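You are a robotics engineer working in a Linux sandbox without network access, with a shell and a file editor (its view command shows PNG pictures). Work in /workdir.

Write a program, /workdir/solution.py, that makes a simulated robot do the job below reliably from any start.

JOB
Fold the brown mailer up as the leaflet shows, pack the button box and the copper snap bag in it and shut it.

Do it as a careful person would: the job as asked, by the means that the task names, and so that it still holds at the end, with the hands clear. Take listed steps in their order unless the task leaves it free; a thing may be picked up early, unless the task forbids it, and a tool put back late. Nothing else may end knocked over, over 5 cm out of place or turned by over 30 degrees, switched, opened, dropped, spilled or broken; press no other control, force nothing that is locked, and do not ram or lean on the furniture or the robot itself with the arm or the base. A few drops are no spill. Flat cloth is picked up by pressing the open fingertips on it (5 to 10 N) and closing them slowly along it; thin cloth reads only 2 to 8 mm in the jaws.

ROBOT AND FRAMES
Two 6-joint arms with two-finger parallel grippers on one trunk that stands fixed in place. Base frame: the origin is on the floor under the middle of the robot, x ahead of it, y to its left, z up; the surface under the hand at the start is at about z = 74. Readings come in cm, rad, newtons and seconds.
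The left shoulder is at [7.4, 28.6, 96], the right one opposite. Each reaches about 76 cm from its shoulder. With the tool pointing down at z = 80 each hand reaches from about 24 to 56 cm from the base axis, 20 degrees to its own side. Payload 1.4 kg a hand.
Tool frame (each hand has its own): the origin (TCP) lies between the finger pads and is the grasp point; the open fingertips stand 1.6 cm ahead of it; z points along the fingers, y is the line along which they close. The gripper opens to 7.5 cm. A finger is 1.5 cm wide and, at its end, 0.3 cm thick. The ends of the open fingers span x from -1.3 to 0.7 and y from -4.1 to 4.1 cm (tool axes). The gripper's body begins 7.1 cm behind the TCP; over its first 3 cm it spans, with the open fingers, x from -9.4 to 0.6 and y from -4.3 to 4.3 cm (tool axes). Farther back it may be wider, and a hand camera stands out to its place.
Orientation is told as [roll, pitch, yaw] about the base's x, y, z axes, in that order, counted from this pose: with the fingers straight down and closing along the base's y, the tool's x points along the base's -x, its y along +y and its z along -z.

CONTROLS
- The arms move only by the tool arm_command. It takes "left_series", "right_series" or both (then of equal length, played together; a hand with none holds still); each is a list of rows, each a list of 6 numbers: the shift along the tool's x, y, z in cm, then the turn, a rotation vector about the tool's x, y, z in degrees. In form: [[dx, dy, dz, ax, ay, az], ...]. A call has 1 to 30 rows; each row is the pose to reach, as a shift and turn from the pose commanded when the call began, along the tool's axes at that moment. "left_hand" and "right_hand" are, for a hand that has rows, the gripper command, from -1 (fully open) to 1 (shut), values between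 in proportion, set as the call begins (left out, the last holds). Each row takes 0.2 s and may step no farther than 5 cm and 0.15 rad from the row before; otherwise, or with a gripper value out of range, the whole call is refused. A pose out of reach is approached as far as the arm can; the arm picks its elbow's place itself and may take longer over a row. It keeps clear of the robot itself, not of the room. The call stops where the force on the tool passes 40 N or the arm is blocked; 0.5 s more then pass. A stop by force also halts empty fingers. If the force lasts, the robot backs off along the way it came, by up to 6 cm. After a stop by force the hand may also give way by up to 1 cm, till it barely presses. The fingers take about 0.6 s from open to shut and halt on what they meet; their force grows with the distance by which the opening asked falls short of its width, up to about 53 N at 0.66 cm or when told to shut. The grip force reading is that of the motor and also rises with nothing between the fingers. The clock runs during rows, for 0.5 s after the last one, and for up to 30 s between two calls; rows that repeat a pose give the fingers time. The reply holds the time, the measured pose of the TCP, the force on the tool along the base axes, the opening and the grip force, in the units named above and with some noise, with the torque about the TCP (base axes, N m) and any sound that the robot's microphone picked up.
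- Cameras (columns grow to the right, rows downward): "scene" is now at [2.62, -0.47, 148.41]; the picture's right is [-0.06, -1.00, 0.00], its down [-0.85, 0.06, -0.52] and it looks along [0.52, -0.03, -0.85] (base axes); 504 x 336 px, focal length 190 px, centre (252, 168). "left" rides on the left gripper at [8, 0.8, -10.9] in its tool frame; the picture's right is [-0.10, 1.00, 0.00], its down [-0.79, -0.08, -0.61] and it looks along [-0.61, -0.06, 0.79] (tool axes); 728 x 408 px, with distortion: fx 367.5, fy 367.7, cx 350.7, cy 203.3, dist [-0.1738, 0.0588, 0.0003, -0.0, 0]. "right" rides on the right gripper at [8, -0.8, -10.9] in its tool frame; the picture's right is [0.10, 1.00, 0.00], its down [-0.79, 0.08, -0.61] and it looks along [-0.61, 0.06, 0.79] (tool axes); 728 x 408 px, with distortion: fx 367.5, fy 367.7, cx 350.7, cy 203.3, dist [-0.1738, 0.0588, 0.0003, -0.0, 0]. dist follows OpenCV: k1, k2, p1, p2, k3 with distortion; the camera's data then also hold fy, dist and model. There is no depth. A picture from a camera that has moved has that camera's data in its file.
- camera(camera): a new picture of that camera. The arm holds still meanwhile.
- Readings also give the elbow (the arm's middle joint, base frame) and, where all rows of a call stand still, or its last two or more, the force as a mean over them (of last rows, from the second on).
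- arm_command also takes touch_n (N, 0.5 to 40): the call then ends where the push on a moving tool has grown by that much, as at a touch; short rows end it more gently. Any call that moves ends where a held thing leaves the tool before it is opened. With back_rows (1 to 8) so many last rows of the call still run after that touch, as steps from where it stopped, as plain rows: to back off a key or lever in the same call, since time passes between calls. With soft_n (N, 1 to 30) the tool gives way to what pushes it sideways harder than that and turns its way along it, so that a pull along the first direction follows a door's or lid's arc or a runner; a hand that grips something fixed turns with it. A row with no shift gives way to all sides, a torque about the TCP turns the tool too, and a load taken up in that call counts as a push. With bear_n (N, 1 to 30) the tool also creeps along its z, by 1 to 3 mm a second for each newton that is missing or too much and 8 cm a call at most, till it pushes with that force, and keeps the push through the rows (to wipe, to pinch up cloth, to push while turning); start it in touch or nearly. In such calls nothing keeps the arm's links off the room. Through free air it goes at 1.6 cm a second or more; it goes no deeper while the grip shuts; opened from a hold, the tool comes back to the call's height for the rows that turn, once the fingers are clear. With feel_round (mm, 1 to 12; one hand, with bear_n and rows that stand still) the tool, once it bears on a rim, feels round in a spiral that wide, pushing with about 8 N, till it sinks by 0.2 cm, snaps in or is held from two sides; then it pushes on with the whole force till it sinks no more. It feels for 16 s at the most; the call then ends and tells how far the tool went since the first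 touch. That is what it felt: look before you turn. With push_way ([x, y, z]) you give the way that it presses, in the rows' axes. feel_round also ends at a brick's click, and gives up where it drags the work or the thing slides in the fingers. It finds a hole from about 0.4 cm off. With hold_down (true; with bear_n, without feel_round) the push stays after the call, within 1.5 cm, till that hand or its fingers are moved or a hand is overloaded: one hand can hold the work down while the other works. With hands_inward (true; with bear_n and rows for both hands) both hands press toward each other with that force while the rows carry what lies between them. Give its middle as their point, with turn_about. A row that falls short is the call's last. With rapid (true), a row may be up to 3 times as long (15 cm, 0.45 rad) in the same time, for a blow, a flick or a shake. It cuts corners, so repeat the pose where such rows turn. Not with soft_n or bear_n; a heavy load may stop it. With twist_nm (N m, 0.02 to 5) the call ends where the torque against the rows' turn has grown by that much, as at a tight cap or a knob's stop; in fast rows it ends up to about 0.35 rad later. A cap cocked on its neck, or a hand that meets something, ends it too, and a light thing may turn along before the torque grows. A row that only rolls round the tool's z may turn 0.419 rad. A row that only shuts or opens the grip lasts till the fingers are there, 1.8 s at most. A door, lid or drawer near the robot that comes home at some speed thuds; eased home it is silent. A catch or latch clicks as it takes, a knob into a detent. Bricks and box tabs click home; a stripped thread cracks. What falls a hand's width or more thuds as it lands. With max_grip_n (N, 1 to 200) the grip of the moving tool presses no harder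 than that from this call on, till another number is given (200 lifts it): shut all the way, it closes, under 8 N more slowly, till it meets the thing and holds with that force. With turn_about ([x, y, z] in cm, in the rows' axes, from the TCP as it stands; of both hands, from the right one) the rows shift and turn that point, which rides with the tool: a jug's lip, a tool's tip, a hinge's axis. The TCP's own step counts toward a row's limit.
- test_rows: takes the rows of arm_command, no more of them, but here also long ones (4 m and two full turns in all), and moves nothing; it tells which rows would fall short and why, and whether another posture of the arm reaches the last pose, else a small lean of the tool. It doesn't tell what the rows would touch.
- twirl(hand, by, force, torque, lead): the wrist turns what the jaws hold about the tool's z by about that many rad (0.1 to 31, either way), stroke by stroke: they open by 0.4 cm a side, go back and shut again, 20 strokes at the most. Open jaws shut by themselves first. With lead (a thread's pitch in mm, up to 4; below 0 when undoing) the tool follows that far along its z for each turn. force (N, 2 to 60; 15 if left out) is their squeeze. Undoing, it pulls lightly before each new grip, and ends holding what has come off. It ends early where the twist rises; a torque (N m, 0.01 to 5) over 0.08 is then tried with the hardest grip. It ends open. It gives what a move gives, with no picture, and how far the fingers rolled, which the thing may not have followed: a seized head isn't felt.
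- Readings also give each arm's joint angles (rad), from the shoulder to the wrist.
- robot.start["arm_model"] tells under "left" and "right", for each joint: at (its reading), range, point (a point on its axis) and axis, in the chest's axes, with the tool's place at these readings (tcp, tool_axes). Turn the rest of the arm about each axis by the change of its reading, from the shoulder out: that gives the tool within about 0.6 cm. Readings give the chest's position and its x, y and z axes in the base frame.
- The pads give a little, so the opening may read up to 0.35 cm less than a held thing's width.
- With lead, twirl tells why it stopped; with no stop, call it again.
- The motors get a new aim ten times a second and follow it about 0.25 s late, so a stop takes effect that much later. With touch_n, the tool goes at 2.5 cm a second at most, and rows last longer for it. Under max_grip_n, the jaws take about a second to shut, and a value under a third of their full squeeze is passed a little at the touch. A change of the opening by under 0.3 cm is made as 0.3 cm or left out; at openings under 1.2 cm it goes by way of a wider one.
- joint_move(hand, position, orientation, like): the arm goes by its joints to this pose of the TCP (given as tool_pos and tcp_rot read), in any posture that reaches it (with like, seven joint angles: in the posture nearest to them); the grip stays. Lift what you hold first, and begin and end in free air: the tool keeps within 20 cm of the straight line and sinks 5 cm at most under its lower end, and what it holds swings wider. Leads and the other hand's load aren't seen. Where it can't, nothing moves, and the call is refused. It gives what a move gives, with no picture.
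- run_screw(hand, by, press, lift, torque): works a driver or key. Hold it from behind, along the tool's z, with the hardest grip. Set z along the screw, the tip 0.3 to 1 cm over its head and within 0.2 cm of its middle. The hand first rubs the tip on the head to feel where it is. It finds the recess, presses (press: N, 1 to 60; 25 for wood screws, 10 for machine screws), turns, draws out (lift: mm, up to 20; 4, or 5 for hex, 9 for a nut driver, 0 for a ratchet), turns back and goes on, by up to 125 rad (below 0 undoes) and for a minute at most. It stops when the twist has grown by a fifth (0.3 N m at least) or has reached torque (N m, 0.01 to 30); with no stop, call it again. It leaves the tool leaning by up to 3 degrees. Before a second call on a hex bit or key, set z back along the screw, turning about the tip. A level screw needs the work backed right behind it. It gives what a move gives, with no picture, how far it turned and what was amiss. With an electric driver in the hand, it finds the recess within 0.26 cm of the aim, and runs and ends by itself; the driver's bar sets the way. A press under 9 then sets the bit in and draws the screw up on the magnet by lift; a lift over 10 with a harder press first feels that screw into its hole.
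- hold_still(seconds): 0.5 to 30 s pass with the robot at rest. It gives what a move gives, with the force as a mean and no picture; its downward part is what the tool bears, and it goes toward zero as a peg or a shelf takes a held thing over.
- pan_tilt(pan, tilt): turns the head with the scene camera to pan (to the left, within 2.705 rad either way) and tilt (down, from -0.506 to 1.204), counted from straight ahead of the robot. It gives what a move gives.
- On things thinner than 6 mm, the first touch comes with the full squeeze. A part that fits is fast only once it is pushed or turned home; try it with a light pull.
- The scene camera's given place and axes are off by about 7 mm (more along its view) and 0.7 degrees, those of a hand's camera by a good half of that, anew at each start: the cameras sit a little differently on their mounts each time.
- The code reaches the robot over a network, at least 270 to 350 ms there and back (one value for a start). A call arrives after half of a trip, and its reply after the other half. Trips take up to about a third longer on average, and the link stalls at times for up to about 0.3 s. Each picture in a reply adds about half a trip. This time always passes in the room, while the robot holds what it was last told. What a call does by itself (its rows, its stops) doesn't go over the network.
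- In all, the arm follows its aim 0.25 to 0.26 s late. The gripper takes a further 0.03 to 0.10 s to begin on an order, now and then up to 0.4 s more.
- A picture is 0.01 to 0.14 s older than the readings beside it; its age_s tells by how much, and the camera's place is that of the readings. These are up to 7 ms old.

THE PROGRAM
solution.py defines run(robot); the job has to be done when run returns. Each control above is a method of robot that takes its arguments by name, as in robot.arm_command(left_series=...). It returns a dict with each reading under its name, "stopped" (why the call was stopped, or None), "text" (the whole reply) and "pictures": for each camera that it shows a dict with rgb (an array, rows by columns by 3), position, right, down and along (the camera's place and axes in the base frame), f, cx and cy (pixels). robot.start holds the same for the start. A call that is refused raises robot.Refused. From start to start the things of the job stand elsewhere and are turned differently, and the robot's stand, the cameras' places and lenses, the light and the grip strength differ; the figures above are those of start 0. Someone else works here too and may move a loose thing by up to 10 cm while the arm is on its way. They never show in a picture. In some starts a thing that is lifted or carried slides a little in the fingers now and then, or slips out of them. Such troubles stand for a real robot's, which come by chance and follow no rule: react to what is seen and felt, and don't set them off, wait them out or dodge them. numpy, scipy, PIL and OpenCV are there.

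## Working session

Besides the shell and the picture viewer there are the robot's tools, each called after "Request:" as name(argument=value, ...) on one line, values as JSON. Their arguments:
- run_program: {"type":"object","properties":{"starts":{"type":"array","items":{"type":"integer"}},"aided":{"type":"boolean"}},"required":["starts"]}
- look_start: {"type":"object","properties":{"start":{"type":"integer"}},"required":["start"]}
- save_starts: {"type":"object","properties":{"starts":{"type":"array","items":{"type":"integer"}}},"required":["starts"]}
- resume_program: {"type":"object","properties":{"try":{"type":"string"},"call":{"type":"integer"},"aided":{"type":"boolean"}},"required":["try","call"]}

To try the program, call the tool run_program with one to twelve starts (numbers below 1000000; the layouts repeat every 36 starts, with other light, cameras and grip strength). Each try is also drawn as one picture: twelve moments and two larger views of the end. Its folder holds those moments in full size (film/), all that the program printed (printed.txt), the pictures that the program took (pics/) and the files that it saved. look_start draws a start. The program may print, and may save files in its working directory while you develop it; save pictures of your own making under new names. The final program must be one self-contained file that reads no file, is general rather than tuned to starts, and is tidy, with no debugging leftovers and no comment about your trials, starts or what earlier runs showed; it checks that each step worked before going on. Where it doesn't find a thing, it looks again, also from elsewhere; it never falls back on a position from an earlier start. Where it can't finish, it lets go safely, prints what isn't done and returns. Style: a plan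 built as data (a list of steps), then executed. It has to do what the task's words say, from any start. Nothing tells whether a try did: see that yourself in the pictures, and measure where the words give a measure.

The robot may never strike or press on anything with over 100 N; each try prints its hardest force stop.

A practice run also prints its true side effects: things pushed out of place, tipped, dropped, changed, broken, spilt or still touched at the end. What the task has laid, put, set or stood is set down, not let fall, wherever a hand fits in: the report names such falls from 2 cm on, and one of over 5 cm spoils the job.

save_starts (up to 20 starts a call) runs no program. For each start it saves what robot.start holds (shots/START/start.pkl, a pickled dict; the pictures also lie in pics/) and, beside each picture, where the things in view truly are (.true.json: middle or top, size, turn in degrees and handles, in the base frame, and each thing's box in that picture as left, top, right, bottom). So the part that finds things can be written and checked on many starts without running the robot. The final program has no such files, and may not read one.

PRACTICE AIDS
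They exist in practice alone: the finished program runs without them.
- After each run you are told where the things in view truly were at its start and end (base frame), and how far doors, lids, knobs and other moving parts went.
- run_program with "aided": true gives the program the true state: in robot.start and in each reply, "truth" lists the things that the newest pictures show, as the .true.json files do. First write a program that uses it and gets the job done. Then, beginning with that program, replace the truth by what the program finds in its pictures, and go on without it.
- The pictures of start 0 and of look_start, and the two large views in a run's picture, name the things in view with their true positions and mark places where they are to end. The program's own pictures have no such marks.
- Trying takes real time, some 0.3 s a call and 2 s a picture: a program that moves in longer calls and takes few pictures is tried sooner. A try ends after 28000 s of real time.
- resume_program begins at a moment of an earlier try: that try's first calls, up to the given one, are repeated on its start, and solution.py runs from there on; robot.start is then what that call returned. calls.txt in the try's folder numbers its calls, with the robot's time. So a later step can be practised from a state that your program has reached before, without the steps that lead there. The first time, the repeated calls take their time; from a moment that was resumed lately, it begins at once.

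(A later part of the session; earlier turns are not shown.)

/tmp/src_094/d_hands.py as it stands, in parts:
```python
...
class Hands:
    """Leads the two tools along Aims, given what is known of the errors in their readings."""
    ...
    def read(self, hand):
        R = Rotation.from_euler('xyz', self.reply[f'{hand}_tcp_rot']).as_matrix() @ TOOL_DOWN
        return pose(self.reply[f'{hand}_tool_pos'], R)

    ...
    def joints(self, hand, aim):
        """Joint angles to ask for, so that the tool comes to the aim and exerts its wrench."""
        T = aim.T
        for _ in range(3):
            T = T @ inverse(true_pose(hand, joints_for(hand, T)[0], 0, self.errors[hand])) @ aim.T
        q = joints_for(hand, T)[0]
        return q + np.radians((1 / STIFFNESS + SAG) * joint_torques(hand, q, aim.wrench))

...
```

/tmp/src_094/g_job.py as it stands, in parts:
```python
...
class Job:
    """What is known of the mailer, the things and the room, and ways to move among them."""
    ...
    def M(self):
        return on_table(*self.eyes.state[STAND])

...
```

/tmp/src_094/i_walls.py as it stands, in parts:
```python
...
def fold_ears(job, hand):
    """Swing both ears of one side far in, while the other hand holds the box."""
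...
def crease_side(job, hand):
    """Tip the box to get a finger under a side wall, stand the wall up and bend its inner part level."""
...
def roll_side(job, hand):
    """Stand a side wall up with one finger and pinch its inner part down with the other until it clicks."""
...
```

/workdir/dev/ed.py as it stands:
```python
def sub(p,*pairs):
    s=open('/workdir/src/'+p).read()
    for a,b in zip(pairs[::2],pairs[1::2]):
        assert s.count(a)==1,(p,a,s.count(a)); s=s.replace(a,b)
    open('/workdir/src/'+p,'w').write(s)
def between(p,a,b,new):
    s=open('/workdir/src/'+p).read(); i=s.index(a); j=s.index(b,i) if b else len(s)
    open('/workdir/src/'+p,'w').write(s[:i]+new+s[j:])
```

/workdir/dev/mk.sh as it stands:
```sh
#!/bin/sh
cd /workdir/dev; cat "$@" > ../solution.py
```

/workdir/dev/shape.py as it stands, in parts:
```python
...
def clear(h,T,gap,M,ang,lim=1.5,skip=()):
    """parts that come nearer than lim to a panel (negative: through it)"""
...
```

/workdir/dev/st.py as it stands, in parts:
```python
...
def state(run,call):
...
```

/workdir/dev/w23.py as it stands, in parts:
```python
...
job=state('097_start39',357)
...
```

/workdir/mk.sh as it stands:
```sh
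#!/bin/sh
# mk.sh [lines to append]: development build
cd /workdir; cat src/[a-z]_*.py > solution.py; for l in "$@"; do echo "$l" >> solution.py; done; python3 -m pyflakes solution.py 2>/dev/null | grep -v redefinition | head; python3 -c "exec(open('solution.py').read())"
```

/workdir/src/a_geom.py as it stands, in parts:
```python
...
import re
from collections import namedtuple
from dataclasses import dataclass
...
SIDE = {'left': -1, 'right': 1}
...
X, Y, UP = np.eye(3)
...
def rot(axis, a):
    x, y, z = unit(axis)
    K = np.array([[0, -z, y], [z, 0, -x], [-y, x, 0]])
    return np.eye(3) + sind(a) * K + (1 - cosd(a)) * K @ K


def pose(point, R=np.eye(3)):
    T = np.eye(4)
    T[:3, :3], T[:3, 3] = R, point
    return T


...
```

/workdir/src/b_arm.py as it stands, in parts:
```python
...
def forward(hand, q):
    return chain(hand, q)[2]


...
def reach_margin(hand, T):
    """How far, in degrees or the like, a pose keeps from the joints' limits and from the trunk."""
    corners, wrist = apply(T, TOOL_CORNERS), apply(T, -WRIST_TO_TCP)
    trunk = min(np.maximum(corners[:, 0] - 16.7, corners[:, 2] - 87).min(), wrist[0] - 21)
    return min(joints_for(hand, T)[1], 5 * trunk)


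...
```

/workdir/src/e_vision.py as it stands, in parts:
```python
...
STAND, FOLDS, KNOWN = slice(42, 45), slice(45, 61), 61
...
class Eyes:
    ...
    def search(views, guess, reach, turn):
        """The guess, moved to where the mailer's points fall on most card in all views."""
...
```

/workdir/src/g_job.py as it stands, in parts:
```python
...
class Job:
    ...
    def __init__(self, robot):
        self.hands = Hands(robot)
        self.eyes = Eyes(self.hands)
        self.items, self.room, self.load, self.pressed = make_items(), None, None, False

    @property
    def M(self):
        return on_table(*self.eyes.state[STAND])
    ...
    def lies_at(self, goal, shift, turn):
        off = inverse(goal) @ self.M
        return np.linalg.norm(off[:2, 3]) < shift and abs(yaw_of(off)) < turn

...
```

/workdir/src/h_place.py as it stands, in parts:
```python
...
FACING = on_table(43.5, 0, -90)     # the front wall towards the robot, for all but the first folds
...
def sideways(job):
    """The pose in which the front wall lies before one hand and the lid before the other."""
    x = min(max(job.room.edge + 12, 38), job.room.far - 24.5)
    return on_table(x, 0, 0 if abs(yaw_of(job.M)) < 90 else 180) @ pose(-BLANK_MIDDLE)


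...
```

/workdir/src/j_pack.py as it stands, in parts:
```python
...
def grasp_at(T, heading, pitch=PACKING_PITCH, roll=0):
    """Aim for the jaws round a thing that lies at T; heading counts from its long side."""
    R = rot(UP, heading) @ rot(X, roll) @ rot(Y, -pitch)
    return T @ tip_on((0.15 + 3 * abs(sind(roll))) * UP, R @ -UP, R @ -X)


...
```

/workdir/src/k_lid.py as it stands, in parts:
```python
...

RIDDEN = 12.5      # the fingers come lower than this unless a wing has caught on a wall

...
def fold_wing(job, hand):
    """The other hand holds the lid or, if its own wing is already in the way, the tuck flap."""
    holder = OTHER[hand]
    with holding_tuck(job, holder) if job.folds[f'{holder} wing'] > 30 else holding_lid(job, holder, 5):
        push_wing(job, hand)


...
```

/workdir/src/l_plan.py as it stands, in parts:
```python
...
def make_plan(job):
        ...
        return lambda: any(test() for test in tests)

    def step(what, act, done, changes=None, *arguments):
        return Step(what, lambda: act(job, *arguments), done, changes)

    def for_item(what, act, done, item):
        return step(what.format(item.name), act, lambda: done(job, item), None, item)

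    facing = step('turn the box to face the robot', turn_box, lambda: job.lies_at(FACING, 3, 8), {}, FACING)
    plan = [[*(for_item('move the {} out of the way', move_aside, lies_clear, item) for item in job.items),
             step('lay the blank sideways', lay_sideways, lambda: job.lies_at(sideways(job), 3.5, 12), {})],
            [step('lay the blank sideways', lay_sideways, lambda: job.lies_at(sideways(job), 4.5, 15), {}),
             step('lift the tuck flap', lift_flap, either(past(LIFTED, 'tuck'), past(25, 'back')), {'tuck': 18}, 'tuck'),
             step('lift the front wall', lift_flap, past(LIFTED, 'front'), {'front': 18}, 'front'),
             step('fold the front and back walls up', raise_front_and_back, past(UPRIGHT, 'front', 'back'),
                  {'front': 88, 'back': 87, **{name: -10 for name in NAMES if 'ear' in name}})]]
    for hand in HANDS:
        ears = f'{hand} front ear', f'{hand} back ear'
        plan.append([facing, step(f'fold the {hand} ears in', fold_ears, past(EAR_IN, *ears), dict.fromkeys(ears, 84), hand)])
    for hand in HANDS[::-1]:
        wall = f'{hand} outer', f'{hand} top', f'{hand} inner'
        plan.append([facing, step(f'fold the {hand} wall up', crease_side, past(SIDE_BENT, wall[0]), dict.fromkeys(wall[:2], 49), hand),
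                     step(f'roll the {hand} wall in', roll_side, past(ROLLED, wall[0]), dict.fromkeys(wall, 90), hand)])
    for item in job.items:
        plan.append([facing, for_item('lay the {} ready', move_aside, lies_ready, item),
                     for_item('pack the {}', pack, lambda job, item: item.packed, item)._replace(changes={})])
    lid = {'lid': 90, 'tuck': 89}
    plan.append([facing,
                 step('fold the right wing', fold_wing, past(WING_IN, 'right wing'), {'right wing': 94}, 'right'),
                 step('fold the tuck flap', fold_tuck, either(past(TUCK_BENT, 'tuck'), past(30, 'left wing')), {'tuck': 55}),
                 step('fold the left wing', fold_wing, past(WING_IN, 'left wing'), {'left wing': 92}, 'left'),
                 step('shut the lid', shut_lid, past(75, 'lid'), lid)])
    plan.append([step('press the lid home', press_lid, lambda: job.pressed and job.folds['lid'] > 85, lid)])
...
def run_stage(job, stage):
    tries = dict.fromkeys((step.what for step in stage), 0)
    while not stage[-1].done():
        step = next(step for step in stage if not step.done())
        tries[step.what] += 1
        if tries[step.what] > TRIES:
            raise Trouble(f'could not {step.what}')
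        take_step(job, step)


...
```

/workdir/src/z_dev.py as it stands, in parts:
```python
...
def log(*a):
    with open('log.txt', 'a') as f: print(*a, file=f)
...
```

```bash
cd /workdir; for s in 36 39 48 70; do awk '/^# shut/{f=1} f' runs/098_start$s/log.txt | grep -E "^[0-9]+ [0-9]+ r(1[0-9]|[2-9][0-9]) " | sed -n '2,4p' | cut -c1-130; awk '/^# press/{f=1} f' runs/098_start$s/log.txt | sed -n 3p | cut -c1-100; done; grep -B4 -A5 "stopped" runs/098_start52/log.txt | cut -c1-190; grep -h route runs/098*/log.txt
```

```text
413 966 r13 1.6,-2.3,7.7 e-0.4,0.3,0.6 g3.8 F6 | li=72 tu=107 M=44.7,-0.1,-90.0 box=44.3,-2.9,75.2,0.0 bag=44.1,3.9,75.4,-81.0 
414 969 r10 1.8,-3.2,6.6 e-0.2,0.7,0.3 g3.7 F13 | fr=89 li=90 tu=90 M=44.5,-0.3,-91.0 box=44.0,-3.1,75.2,-1.0 bag=43.9,3.7,75.4,-8
423 993 r12 0.2,-3.1,11.5 e0.2,-0.1,-0.1 g0.0 F5 |  
424 995 r5 0.5,-3.3,6.5 e0.5,-0.3,-0.1 g0.0 F15 |  
389 885 r13 1.7,-1.9,7.9 e-0.3,0.6,0.8 g3.9 F6 | li=66 tu=121 Lwi=96 Rwi=96 M=44.7,0.2,-92.0 box=44.1,-2.1,75.2,178.0 bag=44.6,4.3
390 888 r10 2.0,-3.5,6.3 e0.0,0.4,0.0 g3.9 F12 | fr=89 li=91 tu=88 M=44.2,-0.1,-93.0 box=43.6,-2.5,75.2,177.0 bag=44.2,4.0,75.2,-8
399 910 r11 0.0,-2.9,11.5 e0.0,0.1,-0.1 g0.0 F9 |  
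400 912 r5 0.4,-3.3,6.3 e0.4,-0.3,-0.3 g0.0 F11 | li=92 M=44.0,-0.3,-93.0 
401 954 r13 1.6,-2.5,7.7 e-0.4,0.1,0.6 g3.9 F4 | li=71 tu=110 M=43.4,1.1,-93.0 box=42.8,-1.3,75.2,-3.0 bag=43.1,5.3,75.4,-80.0 
402 957 r10 2.0,-3.5,6.3 e0.0,0.4,0.0 g3.9 F12 | fr=89 li=91 tu=88 Rto=84 M=43.2,0.9,-94.0 box=42.5,-1.5,75.2,-4.0 bag=43.0,5.3,75
411 982 r11 0.1,-3.2,11.5 e0.1,-0.2,-0.2 g0.0 F9 |  
412 984 r5 0.6,-3.6,6.4 e0.6,-0.6,-0.3 g0.0 F15 | li=92 
407 922 r13 1.6,-2.6,7.6 e-0.4,-0.0,0.5 g3.7 F5 | li=72 tu=106 M=46.1,-1.0,-86.0 box=46.5,-3.5,75.2,5.0 bag=46.2,3.6,75.3,-81.0 
408 924 r10 2.2,-3.8,6.2 e0.2,0.1,-0.0 g4.0 F12 | fr=89 li=91 tu=88 Lwi=101 M=45.8,-1.3,-87.0 box=46.1,-3.7,75.2,4.0 bag=46.0,3.5,
29 52 l10 23.4,23.5,16.7 e-0.0,0.1,-0.1 g7.5 F2 |  
   seek copper snap bag left 0.77 28.2,17.2 -88 off -0.2,-0.0 2
31 58 l16 25.2,19.7,6.1 e-0.0,0.3,-0.2 g7.5 F3 |  
   seek copper snap bag left 0.79 28.0,17.3 -88 off -0.3,0.1 2
33 61 l7 21.6,19.5,0.5 e0.2,0.4,-0.0 g7.5 F2 | bag=34.6,14.9,74.7,-81.0 stopped in row 7 (left hand): the force on the tool passed i
34 62 l1 21.6,19.6,0.5 e0.2,0.4,-0.0 g7.5 F10 r1 -34.0,18.1,21.6 e-0.0,0.1,0.1 g0.0 F1 |  
35 69 l6 21.5,19.3,0.5 e0.1,0.1,-0.1 g0.0 F8 |  
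36 70 l1 21.5,19.3,0.4 e-0.0,0.0,-0.0 g0.0 F5 |  
37 72 l3 21.5,19.4,0.4 e-0.0,0.2,-0.0 g2.0 F5 |  
38 74 l7 24.8,19.5,9.6 e0.1,0.0,0.1 g2.0 F2 |  
   route right -2.3 19
```

```bash
cd /workdir; grep -B3 -A3 "route right" runs/098*/log.txt | cut -c1-190; python3 - <<'E'
exec(open('dev/ed.py').read())
sub('k_lid.py','RIDDEN = 12.5','RIDDEN = 10.5')
sub('a_geom.py','from collections import namedtuple','from collections import Counter, namedtuple')
sub('g_job.py','''None, None, False

''','''None, None, False
        self.tries = Counter()      # of each step of the present stage

''')
sub('l_plan.py','''    def step(what, act, done, changes=None, *arguments):
''','''    def placing(what, act, goal, shift, turn, *arguments):
        def done():
            leeway = max(1, job.tries[what] / 2.5)      # what does not get better has to do
            return job.lies_at(goal(job), shift * leeway, turn * leeway)
        return step(what, act, done, {}, *arguments)

    def step(what, act, done, changes=None, *arguments):
''',
"step('turn the box to face the robot', turn_box, lambda: job.lies_at(FACING, 3, 8), {}, FACING)","placing('turn the box to face the robot', turn_box, lambda job: FACING, 3, 8, FACING)",
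"step('lay the blank sideways', lay_sideways, lambda: job.lies_at(sideways(job), 3.5, 12), {})","placing('lay the blank sideways', lay_sideways, sideways, 3.5, 12)",
"step('lay the blank sideways', lay_sideways, lambda: job.lies_at(sideways(job), 4.5, 15), {})","placing('lay the blank sideways', lay_sideways, sideways, 4.5, 15)",
'''    tries = dict.fromkeys((step.what for step in stage), 0)
''','''    job.tries.clear()
''','        tries[step.what] += 1\n        if tries[step','        job.tries[step.what] += 1\n        if job.tries[step')
E
sed -i 's/J.pressed=S\[.pressed.\]/&; J.tries=Counter()/' dev/st.py; ./mk.sh "USE_TRUTH = 'x'"; export OMP_NUM_THREADS=1; python3 dev/w7.py | grep -o True | wc -l
```

```text
runs/098_start36/log.txt-377 880 hold_still |  
runs/098_start36/log.txt-> [377] fold tuck flap: 62 off -0.1,0.0,-0.7   cpu 4.2
runs/098_start36/log.txt-# turn the box to face the robot
runs/098_start36/log.txt:   route right -2.3 19
runs/098_start36/log.txt-378 885 r19 -3.8,-5.2,9.6 e0.2,-0.0,-0.0 g3.0 F11 | box=39.8,-1.9,75.2,-3.0 
runs/098_start36/log.txt-379 887 r4 -4.0,-5.2,3.6 e-0.0,-0.0,-0.0 g3.0 F2 |  
runs/098_start36/log.txt-380 889 r3 -3.9,-5.2,3.4 e0.1,-0.0,-0.2 g0.2 F5 | Rin=90 M=40.2,0.8,-93.0 box=39.7,-1.9,75.2,-3.0 bag=40.2,4.6,75.4,-81.0 
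35
```

```bash
cd /workdir; cat > dev/w32.py <<'E'
# reach margins of each step for displaced boxes
exec(open('/workdir/dev/st.py').read())
import copy
calls={'ears':(138,lambda j:fold_ears(j,'left')),'crease':(184,lambda j:crease_side(j,'right')),'roll':(204,lambda j:roll_side(j,'right'))}
J36={'wingR':(319,lambda j:fold_wing(j,'right')),'tuck':(337,fold_tuck),'wingL':(390,lambda j:fold_wing(j,'left')),'shut':(408,shut_lid),'press':(422,press_lid)}
Job.fly=lambda self,aims,gaps=None:(REC.extend(reach_margin(h,a.T) for h,a in aims.items()))
def move(self,paths,gaps=None,**k):
    REC.extend(min(reach_margin(h,a.T),reach_margin(h,forward(h,self.joints(h,a)))) for h,p in paths.items() for a in p); return True
Hands.move=move; Job.height=lambda s,h:6
P=[(43.5,0,0),(39,0,0),(37,0,0),(48,0,0),(50,0,0),(43.5,4.5,0),(43.5,-4.5,0),(43.5,0,12),(43.5,0,-12),(40.5,3,12),(40.5,-3,-12),(40.5,3,-12),(40.5,-3,12),(46.5,3,12),(46.5,-3,-12),(46.5,3,-12),(46.5,-3,12)]
print(P)
for run,C in (('098_start52',calls),('098_start36',J36)):
    for name,(c,f) in C.items():
        job=state(run,c); out=[]
        for x,y,t in P:
            job.eyes.state[STAND]=x,y,-90+t; REC=[]; f(job); out.append(round(min(REC)))
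        print(f'{name:7}',*(f'{o:4d}' for o in out))
job=state('098_start36',283)
for it in job.items:
    out=[]
    for x,y,t in P:
        job.eyes.state[STAND]=x,y,-90+t
        out.append(round(min(reach_margin(it.hand,(job.M@grasp_at(pose([it.berth,.45-b,.5+h],rot(Y,-3*SIDE[it.hand])@rot(X,r)@rot(UP,90)),0)).T) for h,b,r in ((0,0,0),(9,1.5,6),(10,3,6)))))
    print(f'{it.name[:7]:7}',*(f'{o:4d}' for o in out))
E
python3 dev/w32.py
```

```text
[(43.5, 0, 0), (39, 0, 0), (37, 0, 0), (48, 0, 0), (50, 0, 0), (43.5, 4.5, 0), (43.5, -4.5, 0), (43.5, 0, 12), (43.5, 0, -12), (40.5, 3, 12), (40.5, -3, -12), (40.5, 3, -12), (40.5, -3, 12), (46.5, 3, 12), (46.5, -3, -12), (46.5, 3, -12), (46.5, -3, 12)]
ears      19   -3  -13   39   40   19   19   -1   35  -15   27   27  -15   14   31   28   14
crease    11   11   12   11   10    7   14   18  -25   16    0  -21   20   16  -30  -40   20
roll       0  -11  -17    9   12   -4    7   12  -25   13  -29  -31    9   16  -26  -37   10
wingR     15    8    4   15    5    6   14  -22  -21   11    1  -15  -14  -37  -19  -32  -55
tuck      18   18   18   11   -3    6   18  -16  -20   11    4  -15  -10  -35  -19  -32  -43
wingL     16    8    4   17    6   16   18    9  -22    1    7  -14    6   12  -37  -55    7
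shut      20   26   16   -2  -10   15   21    7   30   14   28   28   17  -11   25   15   -9
press     32   38   41   24   17   28   34   27   36   30   42   38   33   18   33   28   23
button    39   16    7   61   62   39   39   41   36   26   21   21   26   56   51   49   56
copper    39   16    7   61   62   39   39   35   42   20   27   27   20   50   57   57   50
```

```bash
cd /workdir; sed -i 's/^P=\[.*/P=[(x,y,t) for x,y in ((43.5,0),(41,0),(46,0),(43.5,2.5),(43.5,-2.5)) for t in (-8,-5,5,8)]/' dev/w32.py; python3 dev/w32.py | tail -n +2; for s in 36 39 48 52 70; do awk '/^> /{print $0}' runs/098_start$s/log.txt >/dev/null; python3 - <<E
import re
M=None;o=[]
for l in open('runs/098_start$s/log.txt'):
    m=re.search(r'M=(\S+)',l)
    if m: M=m[1]
    if l.startswith('>'): o.append(l.split(']')[1].split(':')[0].strip()[:9].replace(' ','_')+' '+M)
i=[k for k,x in enumerate(o) if x.startswith('turn')][0]
print(' | '.join(o[i:]))
E
done
```

```text
ears      34   28   10    5   21   15   -3   -8   36   38   22   17   34   28   10    5   34   28   10    5
crease    -6    8   14   16    3    9   14   16  -19   -1   14   16  -16   -2   12   14    5   10   16   17
roll     -15  -10   10   15  -22  -16    4   11  -19   -4   15   15  -16  -11    6   12  -13   -7   14   12
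wingR      0   11   14    4    5    8   14   14  -11    5    4  -16   -9    2   15   12    9   12   13   -6
tuck       0   11   18    4    5   11   18   15  -11    5    1  -15   -9    2   18    8   10   18   10   -8
wingL      4   16   13   11   11   14    8    6  -16    4   17   15   -6   13   12   10   12   16   14   12
shut      27   24   15   12   32   29   21   18   21   18    5   -2   26   23   13    9   28   25   16   13
press     35   34   30   29   38   37   34   33   31   30   26   24   33   32   28   27   36   35   32   30
button    37   37   39   40   24   25   27   27   49   50   52   52   37   37   39   40   37   37   39   40
copper    40   40   37   36   28   27   24   23   53   52   49   48   40   40   37   36   40   40   37   36
turn_box_ 44.9,2.5,-153.0 | turn_box_ 43.5,0.8,-107.0 | turn_box_ 43.3,-0.0,-90.0 | fold_left 43.5,-0.0,-91.0 | fold_righ 43.3,-0.0,-90.0 | fold_righ 42.6,0.2,-91.0 | roll_righ 41.7,0.2,-92.0 | fold_left 41.4,0.2,-92.0 | roll_left 41.2,0.3,-92.0 | pack_butt 41.4,0.6,-92.0 | pack_copp 41.4,0.6,-92.0 | fold_righ 40.9,0.7,-92.0 | fold_tuck 40.5,0.8,-93.0 | fold_tuck 40.3,0.8,-93.0 | turn_box_ 43.3,-0.2,-90.0 | fold_left 43.7,-0.4,-91.0 | shut_lid 43.8,-0.8,-91.0 | press_lid 43.8,-0.8,-91.0
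turn_box_ 41.8,-0.7,-72.0 | turn_box_ 43.5,0.2,-89.0 | fold_left 43.5,0.2,-89.0 | fold_righ 43.6,0.2,-89.0 | fold_righ 43.0,0.2,-90.0 | roll_righ 42.9,0.4,-90.0 | fold_left 42.8,0.7,-90.0 | roll_left 42.8,0.7,-90.0 | pack_butt 42.8,0.7,-90.0 | pack_copp 43.0,0.4,-90.0 | fold_righ 42.9,0.3,-90.0 | fold_tuck 43.2,0.3,-92.0 | fold_tuck 43.6,0.3,-92.0 | fold_left 44.1,0.0,-93.0 | shut_lid 44.1,-0.2,-93.0 | press_lid 44.1,-0.3,-93.0
turn_box_ 42.6,1.2,-96.0 | fold_left 42.7,1.0,-97.0 | fold_righ 42.5,1.1,-97.0 | fold_righ 42.0,1.5,-97.0 | roll_righ 42.0,1.9,-98.0 | turn_box_ 43.3,0.5,-90.0 | fold_left 43.1,0.7,-90.0 | roll_left 43.1,0.6,-90.0 | pack_butt 43.0,0.7,-90.0 | pack_copp 43.0,0.7,-90.0 | fold_righ 42.5,0.9,-91.0 | fold_tuck 42.2,1.0,-92.0 | fold_tuck 42.1,1.0,-93.0 | fold_left 42.4,0.8,-93.0 | shut_lid 43.1,0.8,-94.0 | press_lid 43.1,0.8,-94.0
turn_box_ 42.9,-0.5,-84.0 | fold_left 43.6,-0.4,-84.0 | fold_righ 43.7,-0.4,-84.0 | fold_righ 43.3,-0.6,-84.0 | roll_righ 43.0,-0.8,-84.0 | fold_left 43.4,-0.9,-83.0 | roll_left 43.9,-0.9,-83.0 | turn_box_ 43.6,0.2,-90.0 | lay_butto 43.6,0.2,-90.0 | pack_butt 43.9,0.3,-90.0 | pack_copp 44.0,0.1,-90.0 | fold_righ 45.3,0.1,-92.0
turn_box_ 40.4,-1.9,-39.0 | turn_box_ 43.0,-0.4,-83.0 | fold_left 43.2,-0.5,-83.0 | fold_righ 43.5,-0.5,-83.0 | fold_righ 43.1,-0.4,-83.0 | roll_righ 43.1,-0.4,-84.0 | fold_left 43.0,-0.7,-83.0 | roll_left 42.8,-0.8,-83.0 | pack_butt 42.8,-0.8,-83.0 | lay_coppe 42.8,-0.8,-83.0 | pack_copp 42.8,-0.8,-83.0 | fold_righ 42.9,-0.8,-83.0 | fold_tuck 42.8,-0.8,-85.0 | fold_tuck 43.0,-0.7,-85.0 | fold_left 44.2,-1.2,-86.0 | fold_left 45.0,-1.5,-87.0
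```

```bash
cd /workdir; python3 - <<'E'
exec(open('dev/ed.py').read())
s=open('src/l_plan.py').read()
s=s.replace('''    facing = placing('turn the box to face the robot', turn_box, lambda job: FACING, 3, 8, FACING)
''','''    def facing(shift, turn):
        return placing('turn the box to face the robot', turn_box, lambda job: FACING, shift, turn, FACING)

''').replace("[facing, step(f'fold the {hand} ears","[facing(2, 4), step(f'fold the {hand} ears").replace("[facing, step(f'fold the {hand} wall","[facing(3, 6), step(f'fold the {hand} wall").replace("[facing, for_item","[facing(3, 6), for_item").replace("[facing,\n","[facing(4.5, 8),\n")
open('src/l_plan.py','w').write(s)
E
./mk.sh "USE_TRUTH = 'x'"
```

```text
(no output)
```

Request:
run_program(starts=[52,58,73,74,76,77], aided=true)

```text
start 52: the program ran to its end; ended at 952 s after 405 calls; force stops 0; side effects: none; picture: runs/099_start52/film.png
truly, at the start (base frame, cm): brown mailer middle [47.3, -5.1, 74.1], turned 88.0 degrees; button box middle [42.5, -48.0, 74.9], turned 4.0 degrees; brown mailer inside top [46.9, -5.0, 74.3], turned 88.0 degrees; copper snap bag middle [29.1, 17.0, 74.9], turned 180.0 degrees; knurled mast rod middle [26.5, -61.0, 81.0], turned -90.0 degrees; plain mast rod middle [26.5, -66.5, 81.0], turned -90.0 degrees; teal thread cone middle [36.5, -59.2, 79.6], turned 120.0 degrees; orange thread cone middle [36.5, -68.5, 79.6], turned -20.0 degrees; brown mailer right lid wing middle [31.4, 5.4, 74.1], turned to 0.0 degrees (shut 90.0, open 0.0); peg block middle [26.5, -66.0, 75.2], turned -90.0 degrees; brown mailer tuck flap middle [23.4, -4.3, 74.1], turned to -0.0 degrees (shut 90.0, open 0.0); brown mailer lid middle [31.1, -4.5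, 74.1], turned to -0.0 degrees (shut 90.0, open 0.0); black thumb nut middle [26.5, -71.5, 76.1], turned -90.0 degrees; purple thread cone middle [46.0, -59.2, 79.6], turned 50.0 degrees; brown mailer right back ear middle [39.6, 5.9, 74.1], turned to 0.0 degrees (shut 90.0, open 0.0); brown mailer back wall middle [39.1, -4.8, 74.1], turned to -0.0 degrees (shut 90.0, open 0.0)
truly, at the end (base frame, cm): brown mailer middle [43.0, -1.5, 74.1], turned -91.0 degrees; brown mailer right wall top middle [42.8, -10.0, 80.2], turned to 91.8 degrees (shut 90.0, open 0.0); brown mailer right front ear middle [39.9, -9.9, 77.1], turned to 89.4 degrees (shut 90.0, open 0.0); brown mailer left wall top middle [43.2, 7.0, 80.2], turned to 93.2 degrees (shut 90.0, open 0.0); brown mailer right outer wall middle [42.8, -10.3, 77.2], turned to 89.6 degrees (shut 90.0, open 0.0); brown mailer left front ear middle [40.2, 7.1, 77.1], turned to 89.4 degrees (shut 90.0, open 0.0); brown mailer right inner wall middle [42.8, -9.6, 77.3], turned to 87.5 degrees (shut 90.0, open 0.0); brown mailer right lid wing middle [43.0, -9.0, 77.8], turned to 95.4 degrees (shut 90.0, open 0.0); brown mailer left outer wall middle [43.2, 7.4, 77.2], turned to 89.6 degrees (shut 90.0, open 0.0); brown mailer left inner wall middle [43.1, 6.6, 77.2], turned to 86.1 degrees (shut 90.0, open 0.0); brown mailer left lid wing middle [43.3, 6.0, 77.8], turned to 95.9 degrees (shut 90.0, open 0.0); brown mailer front wall middle [37.8, -1.4, 77.2], turned to 89.2 degrees (shut 90.0, open 0.0); brown mailer tuck flap middle [38.1, -1.4, 77.1], turned to 88.1 degrees (shut 90.0, open 0.0); brown mailer lid middle [43.0, -1.5, 80.0], turned to 91.5 degrees (shut 90.0, open 0.0); brown mailer back wall middle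 [48.1, -1.6, 77.2], turned to 91.2 degrees (shut 90.0, open 0.0); mailer leaflet middle [71.3, -9.5, 87.3], turned -88.0 degrees
truly, parts that move: brown mailer right lid wing turns from 90 (shut) to 0 (open) degrees: 0 at the start, -0.1 to 165.2 on the way, 95.4 at the end; brown mailer tuck flap turns from 90 (shut) to 0 (open) degrees: -0 at the start, -0 to 116.2 on the way, 88.1 at the end; brown mailer lid turns from 90 (shut) to 0 (open) degrees: -0 at the start, -9.5 to 91.5 on the way, 91.5 at the end; brown mailer right back ear turns from 90 (shut) to 0 (open) degrees: 0 at the start, -23.8 to 141.2 on the way, 89.4 at the end; brown mailer back wall turns from 90 (shut) to 0 (open) degrees: -0 at the start, -0 to 146.4 on the way, 91.2 at the end; brown mailer right inner wall turns from 90 (shut) to 0 (open) degrees: -0 at the start, -0 to 116.3 on the way, 87.5 at the end; brown mailer left lid wing turns from 90 (shut) to 0 (open) degrees: 0 at the start, -0.1 to 163.5 on the way, 95.9 at the end; brown mailer left inner wall turns from 90 (shut) to 0 (open) degrees: -0 at the start, -0 to 112.2 on the way, 86.1 at the end
[25] edge 19 far 61 M 46.5,-4.9,88.0 G -0.8,0.2,0.0
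The mailer is folded, packed and shut.
last: [405] press lid home: 92 88 off 0.1,-0.3,0.2   t=952

start 58: the program ran to its end; ended at 963 s after 402 calls; force stops 0; side effects: none; picture: runs/099_start58/film.png
truly, at the start (base frame, cm): brown mailer middle [48.0, -5.4, 74.1], turned -93.0 degrees; button box middle [65.2, -25.1, 74.9], turned 59.0 degrees; brown mailer inside top [48.4, -5.4, 74.3], turned -93.0 degrees; copper snap bag middle [35.9, 25.4, 74.9], turned -5.0 degrees; knurled mast rod middle [36.5, -61.0, 81.0], turned -90.0 degrees; plain mast rod middle [36.5, -66.5, 81.0], turned -90.0 degrees; teal thread cone middle [46.5, -59.2, 79.6], turned 120.0 degrees; peg block middle [36.5, -66.0, 75.2], turned -90.0 degrees; orange thread cone middle [46.5, -68.5, 79.6], turned -20.0 degrees; black thumb nut middle [36.5, -71.5, 76.1], turned -90.0 degrees; brown mailer left front ear middle [40.6, 5.8, 74.1], turned to -0.0 degrees (shut 90.0, open 0.0); purple thread cone middle [56.0, -59.2, 79.6], turned 50.0 degrees; brown mailer front wall middle [39.9, -4.9, 74.1], turned to -0.0 degrees (shut 90.0, open 0.0); yellow thread cone middle [56.0, -68.5, 79.6], turned -90.0 degrees; brown mailer left outer wall middle [48.7, 6.5, 74.1], turned to -0.0 degrees (shut 90.0, open 0.0); brown mailer left wall top middle [48.9, 9.9, 74.1], turned to -0.0 degrees (shut 90.0, open 0.0)
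truly, at the end (base frame, cm): brown mailer middle [41.7, -0.8, 74.1], turned -92.0 degrees; brown mailer right wall top middle [41.3, -9.3, 80.3], turned to 84.7 degrees (shut 90.0, open 0.0); brown mailer right front ear middle [38.4, -9.2, 77.1], turned to 89.4 degrees (shut 90.0, open 0.0); brown mailer left wall top middle [42.0, 7.7, 80.3], turned to 88.3 degrees (shut 90.0, open 0.0); brown mailer right outer wall middle [41.3, -9.6, 77.2], turned to 89.6 degrees (shut 90.0, open 0.0); brown mailer left front ear middle [39.1, 7.8, 77.1], turned to 89.4 degrees (shut 90.0, open 0.0); brown mailer right inner wall middle [41.3, -8.9, 77.3], turned to 94.6 degrees (shut 90.0, open 0.0); brown mailer right lid wing middle [41.5, -8.3, 77.8], turned to 95.7 degrees (shut 90.0, open 0.0); brown mailer left outer wall middle [42.0, 8.1, 77.2], turned to 89.5 degrees (shut 90.0, open 0.0); brown mailer left inner wall middle [42.0, 7.3, 77.3], turned to 91.1 degrees (shut 90.0, open 0.0); brown mailer left lid wing middle [42.1, 6.7, 77.8], turned to 95.8 degrees (shut 90.0, open 0.0); brown mailer lid middle [41.7, -0.8, 80.0], turned to 91.5 degrees (shut 90.0, open 0.0); brown mailer front wall middle [36.5, -0.6, 77.2], turned to 89.2 degrees (shut 90.0, open 0.0); brown mailer tuck flap middle [36.8, -0.6, 77.1], turned to 88.1 degrees (shut 90.0, open 0.0); brown mailer back wall middle [46.7, -1.0, 77.2], turned to 91.2 degrees (shut 90.0, open 0.0); knurled mast rod middle [36.5, -61.0, 81.0], turned -90.0 degrees
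truly, parts that move: brown mailer left front ear turns from 90 (shut) to 0 (open) degrees: -0 at the start, -27.8 to 145.9 on the way, 89.4 at the end; brown mailer front wall turns from 90 (shut) to 0 (open) degrees: -0 at the start, -0 to 148.4 on the way, 89.2 at the end; brown mailer left outer wall turns from 90 (shut) to 0 (open) degrees: -0 at the start, -0 to 90.4 on the way, 89.5 at the end; brown mailer left wall top turns from 90 (shut) to 0 (open) degrees: -0 at the start, -0 to 99.6 on the way, 88.3 at the end; brown mailer right inner wall turns from 90 (shut) to 0 (open) degrees: -0 at the start, -0 to 119.3 on the way, 94.6 at the end; brown mailer left inner wall turns from 90 (shut) to 0 (open) degrees: 0 at the start, 0 to 119.1 on the way, 91.1 at the end; brown mailer right front ear turns from 90 (shut) to 0 (open) degrees: -0 at the start, -27.8 to 146.1 on the way, 89.4 at the end; brown mailer right wall top turns from 90 (shut) to 0 (open) degrees: -0 at the start, -0 to 99.6 on the way, 84.7 at the end
[25] edge 28 far 76 M 47.1,-5.3,-93.5 G -0.9,0.1,-0.5
The mailer is folded, packed and shut.
last: [402] press lid home: 92 88 off 0.1,-0.0,0.4 {'tu': -16, 'Rto': 5, 'Rin': -5}  t=963

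start 73: the program ran to its end; ended at 976 s after 416 calls; force stops 0; side effects: none; picture: runs/099_start73/film.png
truly, at the start (base frame, cm): brown mailer middle [39.9, 0.4, 74.1], turned 77.0 degrees; button box middle [32.1, -25.0, 74.9], turned -86.0 degrees; brown mailer inside top [39.5, 0.5, 74.3], turned 77.0 degrees; copper snap bag middle [34.3, 36.3, 74.9], turned -102.0 degrees; brown mailer left back ear middle [29.7, -8.3, 74.1], turned to 0.0 degrees (shut 90.0, open 0.0); brown mailer left outer wall middle [37.3, -11.2, 74.1], turned to -0.0 degrees (shut 90.0, open 0.0); brown mailer left wall top middle [36.5, -14.5, 74.1], turned to -0.0 degrees (shut 90.0, open 0.0); brown mailer right back ear middle [34.4, 12.7, 74.1], turned to 0.0 degrees (shut 90.0, open 0.0); brown mailer left inner wall middle [35.8, -17.7, 74.1], turned to -0.0 degrees (shut 90.0, open 0.0); brown mailer right lid wing middle [26.2, 13.7, 74.1], turned to 0.0 degrees (shut 90.0, open 0.0); brown mailer right inner wall middle [43.9, 18.6, 74.1], turned to -0.0 degrees (shut 90.0, open 0.0); brown mailer right wall top middle [43.2, 15.3, 74.1], turned to -0.0 degrees (shut 90.0, open 0.0); brown mailer left lid wing middle [21.8, -5.7, 74.1], turned to 0.0 degrees (shut 90.0, open 0.0); brown mailer back wall middle [31.9, 2.2, 74.1], turned to -0.0 degrees (shut 90.0, open 0.0); brown mailer right outer wall middle [42.5, 12.0, 74.1], turned to -0.0 degrees (shut 90.0, open 0.0); brown mailer left front ear middle [45.4, -11.8, 74.1], turned to -0.0 degrees (shut 90.0, open 0.0)
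truly, at the end (base frame, cm): brown mailer middle [43.0, -1.1, 74.1], turned -91.0 degrees; brown mailer right wall top middle [42.8, -9.7, 80.3], turned to 88.3 degrees (shut 90.0, open 0.0); brown mailer right front ear middle [39.9, -9.6, 77.1], turned to 89.4 degrees (shut 90.0, open 0.0); brown mailer left wall top middle [43.2, 7.4, 80.2], turned to 93.0 degrees (shut 90.0, open 0.0); brown mailer right outer wall middle [42.8, -10.0, 77.2], turned to 89.5 degrees (shut 90.0, open 0.0); brown mailer left front ear middle [40.3, 7.4, 77.1], turned to 89.4 degrees (shut 90.0, open 0.0); brown mailer right inner wall middle [42.9, -9.3, 77.3], turned to 91.0 degrees (shut 90.0, open 0.0); brown mailer right lid wing middle [43.0, -8.6, 77.8], turned to 96.0 degrees (shut 90.0, open 0.0); brown mailer left outer wall middle [43.2, 7.7, 77.2], turned to 89.6 degrees (shut 90.0, open 0.0); brown mailer left inner wall middle [43.2, 7.0, 77.2], turned to 86.3 degrees (shut 90.0, open 0.0); brown mailer left lid wing middle [43.3, 6.3, 77.8], turned to 95.8 degrees (shut 90.0, open 0.0); brown mailer front wall middle [37.8, -1.0, 77.2], turned to 89.2 degrees (shut 90.0, open 0.0); brown mailer tuck flap middle [38.1, -1.0, 77.1], turned to 88.1 degrees (shut 90.0, open 0.0); brown mailer lid middle [43.1, -1.1, 80.0], turned to 91.5 degrees (shut 90.0, open 0.0); brown mailer back wall middle [48.1, -1.2, 77.2], turned to 91.2 degrees (shut 90.0, open 0.0); teal thread cone middle [36.5, -54.2, 79.6], turned 120.0 degrees
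truly, parts that move: brown mailer left back ear turns from 90 (shut) to 0 (open) degrees: 0 at the start, -23.9 to 139.4 on the way, 89.4 at the end; brown mailer left outer wall turns from 90 (shut) to 0 (open) degrees: -0 at the start, -0 to 90.4 on the way, 89.6 at the end; brown mailer left wall top turns from 90 (shut) to 0 (open) degrees: -0 at the start, -0 to 99.6 on the way, 93 at the end; brown mailer right back ear turns from 90 (shut) to 0 (open) degrees: 0 at the start, -23.9 to 139.2 on the way, 89.4 at the end; brown mailer left inner wall turns from 90 (shut) to 0 (open) degrees: -0 at the start, -0 to 111.1 on the way, 86.3 at the end; brown mailer right lid wing turns from 90 (shut) to 0 (open) degrees: 0 at the start, 0 to 164.7 on the way, 96 at the end; brown mailer right inner wall turns from 90 (shut) to 0 (open) degrees: -0 at the start, -0 to 119.5 on the way, 91 at the end; brown mailer right wall top turns from 90 (shut) to 0 (open) degrees: -0 at the start, -0 to 99.6 on the way, 88.3 at the end
[25] edge 20 far 63 M 39.5,0.4,77.6 G -0.4,0.0,0.6
The mailer is folded, packed and shut.
last: [416] press lid home: 92 88 off 0.0,-0.1,-0.6 {'tu': -10}  t=976

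start 74: the program ran to its end; ended at 897 s after 382 calls; force stops 0; side effects: none; picture: runs/099_start74/film.png
truly, at the start (base frame, cm): brown mailer middle [30.3, 5.5, 74.1], turned -63.0 degrees; button box middle [35.6, -25.3, 74.9], turned 154.0 degrees; brown mailer inside top [30.7, 5.7, 74.3], turned -63.0 degrees; copper snap bag middle [39.4, 39.0, 74.9], turned 168.0 degrees; brown mailer right front ear middle [27.9, -7.7, 74.1], turned to -0.0 degrees (shut 90.0, open 0.0); brown mailer right wall top middle [37.2, -8.1, 74.1], turned to -0.0 degrees (shut 90.0, open 0.0); brown mailer right outer wall middle [35.7, -5.1, 74.1], turned to -0.0 degrees (shut 90.0, open 0.0); brown mailer right inner wall middle [38.7, -11.1, 74.1], turned to -0.0 degrees (shut 90.0, open 0.0); brown mailer right back ear middle [42.3, -0.5, 74.1], turned to 0.0 degrees (shut 90.0, open 0.0); brown mailer front wall middle [23.0, 1.9, 74.1], turned to 0.0 degrees (shut 90.0, open 0.0); brown mailer left outer wall middle [25.0, 16.2, 74.1], turned to -0.0 degrees (shut 90.0, open 0.0); brown mailer left back ear middle [32.7, 18.8, 74.1], turned to 0.0 degrees (shut 90.0, open 0.0); brown mailer left wall top middle [23.5, 19.2, 74.1], turned to -0.0 degrees (shut 90.0, open 0.0); brown mailer left inner wall middle [22.0, 22.1, 74.1], turned to -0.0 degrees (shut 90.0, open 0.0); brown mailer back wall middle [37.7, 9.2, 74.1], turned to -0.0 degrees (shut 90.0, open 0.0); brown mailer left front ear middle [18.3, 11.5, 74.1], turned to -0.0 degrees (shut 90.0, open 0.0)
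truly, at the end (base frame, cm): brown mailer middle [42.9, -0.6, 74.1], turned -92.0 degrees; brown mailer right wall top middle [42.6, -9.1, 80.2], turned to 90.9 degrees (shut 90.0, open 0.0); brown mailer right front ear middle [39.7, -9.0, 77.1], turned to 89.4 degrees (shut 90.0, open 0.0); brown mailer left wall top middle [43.2, 7.9, 80.3], turned to 89.4 degrees (shut 90.0, open 0.0); brown mailer left front ear middle [40.2, 8.0, 77.1], turned to 89.4 degrees (shut 90.0, open 0.0); brown mailer right outer wall middle [42.6, -9.5, 77.2], turned to 89.5 degrees (shut 90.0, open 0.0); brown mailer right inner wall middle [42.6, -8.8, 77.3], turned to 88.4 degrees (shut 90.0, open 0.0); brown mailer right lid wing middle [42.8, -8.1, 77.8], turned to 95.4 degrees (shut 90.0, open 0.0); brown mailer left outer wall middle [43.2, 8.2, 77.2], turned to 89.5 degrees (shut 90.0, open 0.0); brown mailer left inner wall middle [43.2, 7.5, 77.3], turned to 89.9 degrees (shut 90.0, open 0.0); brown mailer left lid wing middle [43.3, 6.9, 77.8], turned to 94.1 degrees (shut 90.0, open 0.0); brown mailer front wall middle [37.7, -0.5, 77.2], turned to 89.2 degrees (shut 90.0, open 0.0); brown mailer tuck flap middle [38.0, -0.5, 77.1], turned to 88.1 degrees (shut 90.0, open 0.0); brown mailer lid middle [42.9, -0.6, 80.0], turned to 91.5 degrees (shut 90.0, open 0.0); brown mailer back wall middle [48.0, -0.8, 77.2], turned to 91.2 degrees (shut 90.0, open 0.0); teal thread cone middle [36.5, -49.2, 79.6], turned 120.0 degrees
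truly, parts that move: brown mailer right front ear turns from 90 (shut) to 0 (open) degrees: -0 at the start, -28.6 to 145.4 on the way, 89.4 at the end; brown mailer right wall top turns from 90 (shut) to 0 (open) degrees: -0 at the start, -0 to 99.5 on the way, 90.9 at the end; brown mailer right outer wall turns from 90 (shut) to 0 (open) degrees: -0 at the start, -0 to 90.4 on the way, 89.5 at the end; brown mailer right inner wall turns from 90 (shut) to 0 (open) degrees: -0 at the start, -0 to 119.5 on the way, 88.4 at the end; brown mailer right back ear turns from 90 (shut) to 0 (open) degrees: 0 at the start, -23.9 to 139.4 on the way, 89.4 at the end; brown mailer front wall turns from 90 (shut) to 0 (open) degrees: 0 at the start, 0 to 148.8 on the way, 89.2 at the end; brown mailer left outer wall turns from 90 (shut) to 0 (open) degrees: -0 at the start, -0 to 90.4 on the way, 89.5 at the end; brown mailer left back ear turns from 90 (shut) to 0 (open) degrees: 0 at the start, -23.9 to 137.1 on the way, 89.4 at the end
[25] edge 21 far 63 M 30.0,5.6,-63.2 G -0.3,0.1,-0.2
The mailer is folded, packed and shut.
last: [382] press lid home: 92 88 off -0.1,0.1,0.3 {'tu': -12}  t=897

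start 76: the program ran to its end; ended at 942 s after 395 calls; force stops 1, the hardest at 40 N; side effects: none; picture: runs/099_start76/film.png
truly, at the start (base frame, cm): brown mailer middle [39.3, 11.1, 74.1], turned -168.0 degrees; button box middle [30.1, -25.0, 74.9], turned 180.0 degrees; brown mailer inside top [39.3, 10.7, 74.3], turned -168.0 degrees; copper snap bag middle [29.2, 34.1, 74.9], turned 160.0 degrees; brown mailer right lid wing middle [33.1, -6.9, 74.1], turned to 0.0 degrees (shut 90.0, open 0.0); brown mailer front wall middle [37.5, 19.1, 74.1], turned to 0.0 degrees (shut 90.0, open 0.0); brown mailer right front ear middle [27.0, 16.6, 74.1], turned to -0.0 degrees (shut 90.0, open 0.0); brown mailer right back ear middle [30.5, 0.9, 74.1], turned to 0.0 degrees (shut 90.0, open 0.0); brown mailer lid middle [42.8, -4.8, 74.1], turned to -0.0 degrees (shut 90.0, open 0.0); brown mailer tuck flap middle [44.4, -12.3, 74.1], turned to -0.0 degrees (shut 90.0, open 0.0); brown mailer back wall middle [41.0, 3.1, 74.1], turned to -0.0 degrees (shut 90.0, open 0.0); brown mailer right outer wall middle [27.6, 8.5, 74.1], turned to -0.0 degrees (shut 90.0, open 0.0); brown mailer left front ear middle [48.0, 21.3, 74.1], turned to -0.0 degrees (shut 90.0, open 0.0); brown mailer right wall top middle [24.3, 7.8, 74.1], turned to -0.0 degrees (shut 90.0, open 0.0); brown mailer right inner wall middle [21.1, 7.1, 74.1], turned to -0.0 degrees (shut 90.0, open 0.0); brown mailer left outer wall middle [50.9, 13.6, 74.1], turned to -0.0 degrees (shut 90.0, open 0.0)
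truly, at the end (base frame, cm): brown mailer middle [41.4, -0.5, 74.1], turned -93.0 degrees; brown mailer right wall top middle [41.0, -9.0, 80.3], turned to 81.4 degrees (shut 90.0, open 0.0); brown mailer right front ear middle [38.0, -8.8, 77.1], turned to 89.4 degrees (shut 90.0, open 0.0); brown mailer left wall top middle [41.9, 8.0, 80.3], turned to 84.9 degrees (shut 90.0, open 0.0); brown mailer right outer wall middle [40.9, -9.3, 77.2], turned to 89.6 degrees (shut 90.0, open 0.0); brown mailer left front ear middle [38.9, 8.2, 77.1], turned to 89.4 degrees (shut 90.0, open 0.0); brown mailer right inner wall middle [41.0, -8.6, 77.4], turned to 97.8 degrees (shut 90.0, open 0.0); brown mailer right lid wing middle [41.1, -8.0, 77.8], turned to 96.1 degrees (shut 90.0, open 0.0); brown mailer left outer wall middle [41.9, 8.4, 77.2], turned to 89.6 degrees (shut 90.0, open 0.0); brown mailer left inner wall middle [41.8, 7.6, 77.3], turned to 94.4 degrees (shut 90.0, open 0.0); brown mailer left lid wing middle [41.9, 7.0, 77.8], turned to 95.9 degrees (shut 90.0, open 0.0); brown mailer front wall middle [36.2, -0.2, 77.2], turned to 89.2 degrees (shut 90.0, open 0.0); brown mailer lid middle [41.4, -0.5, 80.0], turned to 91.5 degrees (shut 90.0, open 0.0); brown mailer tuck flap middle [36.5, -0.2, 77.1], turned to 88.1 degrees (shut 90.0, open 0.0); brown mailer back wall middle [46.5, -0.8, 77.2], turned to 91.2 degrees (shut 90.0, open 0.0); teal thread cone middle [36.5, -44.2, 79.6], turned 120.0 degrees
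truly, parts that move: brown mailer right lid wing turns from 90 (shut) to 0 (open) degrees: 0 at the start, 0 to 164.7 on the way, 96.1 at the end; brown mailer front wall turns from 90 (shut) to 0 (open) degrees: 0 at the start, 0 to 148.6 on the way, 89.2 at the end; brown mailer right front ear turns from 90 (shut) to 0 (open) degrees: -0 at the start, -27.8 to 145.2 on the way, 89.4 at the end; brown mailer right back ear turns from 90 (shut) to 0 (open) degrees: 0 at the start, -23.9 to 140 on the way, 89.4 at the end; brown mailer lid turns from 90 (shut) to 0 (open) degrees: -0 at the start, -10.4 to 91.5 on the way, 91.5 at the end; brown mailer tuck flap turns from 90 (shut) to 0 (open) degrees: -0 at the start, -0 to 122.6 on the way, 88.1 at the end; brown mailer back wall turns from 90 (shut) to 0 (open) degrees: -0 at the start, -0 to 146.4 on the way, 91.2 at the end; brown mailer right outer wall turns from 90 (shut) to 0 (open) degrees: -0 at the start, -0 to 90.4 on the way, 89.6 at the end
[25] edge 21 far 63 M 39.1,11.3,-167.8 G -0.2,0.2,0.2
The mailer is folded, packed and shut.
last: [395] press lid home: 92 88 off 0.1,-0.1,0.2 {'tu': -11, 'Lto': 5, 'Lin': -5, 'Rto': 8, 'Rin': -8}  t=941

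start 77: the program ran to its end; ended at 993 s after 404 calls; force stops 0; side effects: none; picture: runs/099_start77/film.png
truly, at the start (base frame, cm): brown mailer middle [34.9, -5.5, 74.1], turned -85.0 degrees; button box middle [51.0, -26.6, 74.9], turned -111.0 degrees; brown mailer inside top [35.3, -5.4, 74.3], turned -85.0 degrees; copper snap bag middle [45.7, 20.9, 74.9], turned -175.0 degrees; brown mailer right wall top middle [36.3, -20.7, 74.1], turned to -0.0 degrees (shut 90.0, open 0.0); brown mailer right inner wall middle [36.5, -24.0, 74.1], turned to -0.0 degrees (shut 90.0, open 0.0); brown mailer right outer wall middle [36.0, -17.3, 74.1], turned to -0.0 degrees (shut 90.0, open 0.0); brown mailer right front ear middle [27.8, -16.9, 74.1], turned to -0.0 degrees (shut 90.0, open 0.0); brown mailer left front ear middle [26.0, 4.6, 74.1], turned to -0.0 degrees (shut 90.0, open 0.0); brown mailer left outer wall middle [33.9, 6.4, 74.1], turned to -0.0 degrees (shut 90.0, open 0.0); brown mailer left wall top middle [33.6, 9.8, 74.1], turned to -0.0 degrees (shut 90.0, open 0.0); brown mailer left inner wall middle [33.3, 13.1, 74.1], turned to -0.0 degrees (shut 90.0, open 0.0); brown mailer right back ear middle [43.9, -15.5, 74.1], turned to 0.0 degrees (shut 90.0, open 0.0); brown mailer front wall middle [26.8, -6.2, 74.1], turned to 0.0 degrees (shut 90.0, open 0.0); brown mailer left back ear middle [42.0, 6.0, 74.1], turned to 0.0 degrees (shut 90.0, open 0.0); brown mailer back wall middle [43.1, -4.7, 74.1], turned to -0.0 degrees (shut 90.0, open 0.0)
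truly, at the end (base frame, cm): brown mailer middle [43.0, -0.2, 74.1], turned -95.0 degrees; brown mailer right wall top middle [42.2, -8.7, 80.3], turned to 87.3 degrees (shut 90.0, open 0.0); brown mailer right front ear middle [39.3, -8.4, 77.1], turned to 89.4 degrees (shut 90.0, open 0.0); brown mailer right outer wall middle [42.2, -9.1, 77.2], turned to 89.5 degrees (shut 90.0, open 0.0); brown mailer left front ear middle [40.9, 8.5, 77.1], turned to 89.4 degrees (shut 90.0, open 0.0); brown mailer left wall top middle [43.8, 8.2, 80.3], turned to 87.5 degrees (shut 90.0, open 0.0); brown mailer right inner wall middle [42.3, -8.3, 77.3], turned to 92.0 degrees (shut 90.0, open 0.0); brown mailer right lid wing middle [42.5, -7.8, 77.8], turned to 93.4 degrees (shut 90.0, open 0.0); brown mailer left outer wall middle [43.9, 8.6, 77.2], turned to 89.5 degrees (shut 90.0, open 0.0); brown mailer left inner wall middle [43.8, 7.9, 77.3], turned to 91.9 degrees (shut 90.0, open 0.0); brown mailer left lid wing middle [43.9, 7.3, 77.8], turned to 93.0 degrees (shut 90.0, open 0.0); brown mailer front wall middle [37.9, 0.2, 77.2], turned to 89.2 degrees (shut 90.0, open 0.0); brown mailer tuck flap middle [38.2, 0.2, 77.1], turned to 88.1 degrees (shut 90.0, open 0.0); brown mailer lid middle [43.1, -0.2, 80.0], turned to 91.5 degrees (shut 90.0, open 0.0); brown mailer back wall middle [48.1, -0.7, 77.2], turned to 91.2 degrees (shut 90.0, open 0.0); knurled mast rod middle [31.5, -61.0, 81.0], turned -90.0 degrees
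truly, parts that move: brown mailer right wall top turns from 90 (shut) to 0 (open) degrees: -0 at the start, -0 to 99.5 on the way, 87.3 at the end; brown mailer right inner wall turns from 90 (shut) to 0 (open) degrees: -0 at the start, -0 to 119.5 on the way, 92 at the end; brown mailer right outer wall turns from 90 (shut) to 0 (open) degrees: -0 at the start, -0 to 90.4 on the way, 89.5 at the end; brown mailer right front ear turns from 90 (shut) to 0 (open) degrees: -0 at the start, -29.4 to 146.2 on the way, 89.4 at the end; brown mailer left front ear turns from 90 (shut) to 0 (open) degrees: -0 at the start, -29.4 to 146 on the way, 89.4 at the end; brown mailer left outer wall turns from 90 (shut) to 0 (open) degrees: -0 at the start, -0 to 90.4 on the way, 89.5 at the end; brown mailer left wall top turns from 90 (shut) to 0 (open) degrees: -0 at the start, -0 to 99.7 on the way, 87.5 at the end; brown mailer left inner wall turns from 90 (shut) to 0 (open) degrees: -0 at the start, -0 to 119.4 on the way, 91.9 at the end
[25] edge 24 far 68 M 34.4,-5.3,-85.2 G -0.5,0.2,-0.2
The mailer is folded, packed and shut.
last: [404] press lid home: 92 88 off 0.1,-0.1,-0.1 {'tu': -13, 'Rwi': 5}  t=992
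```

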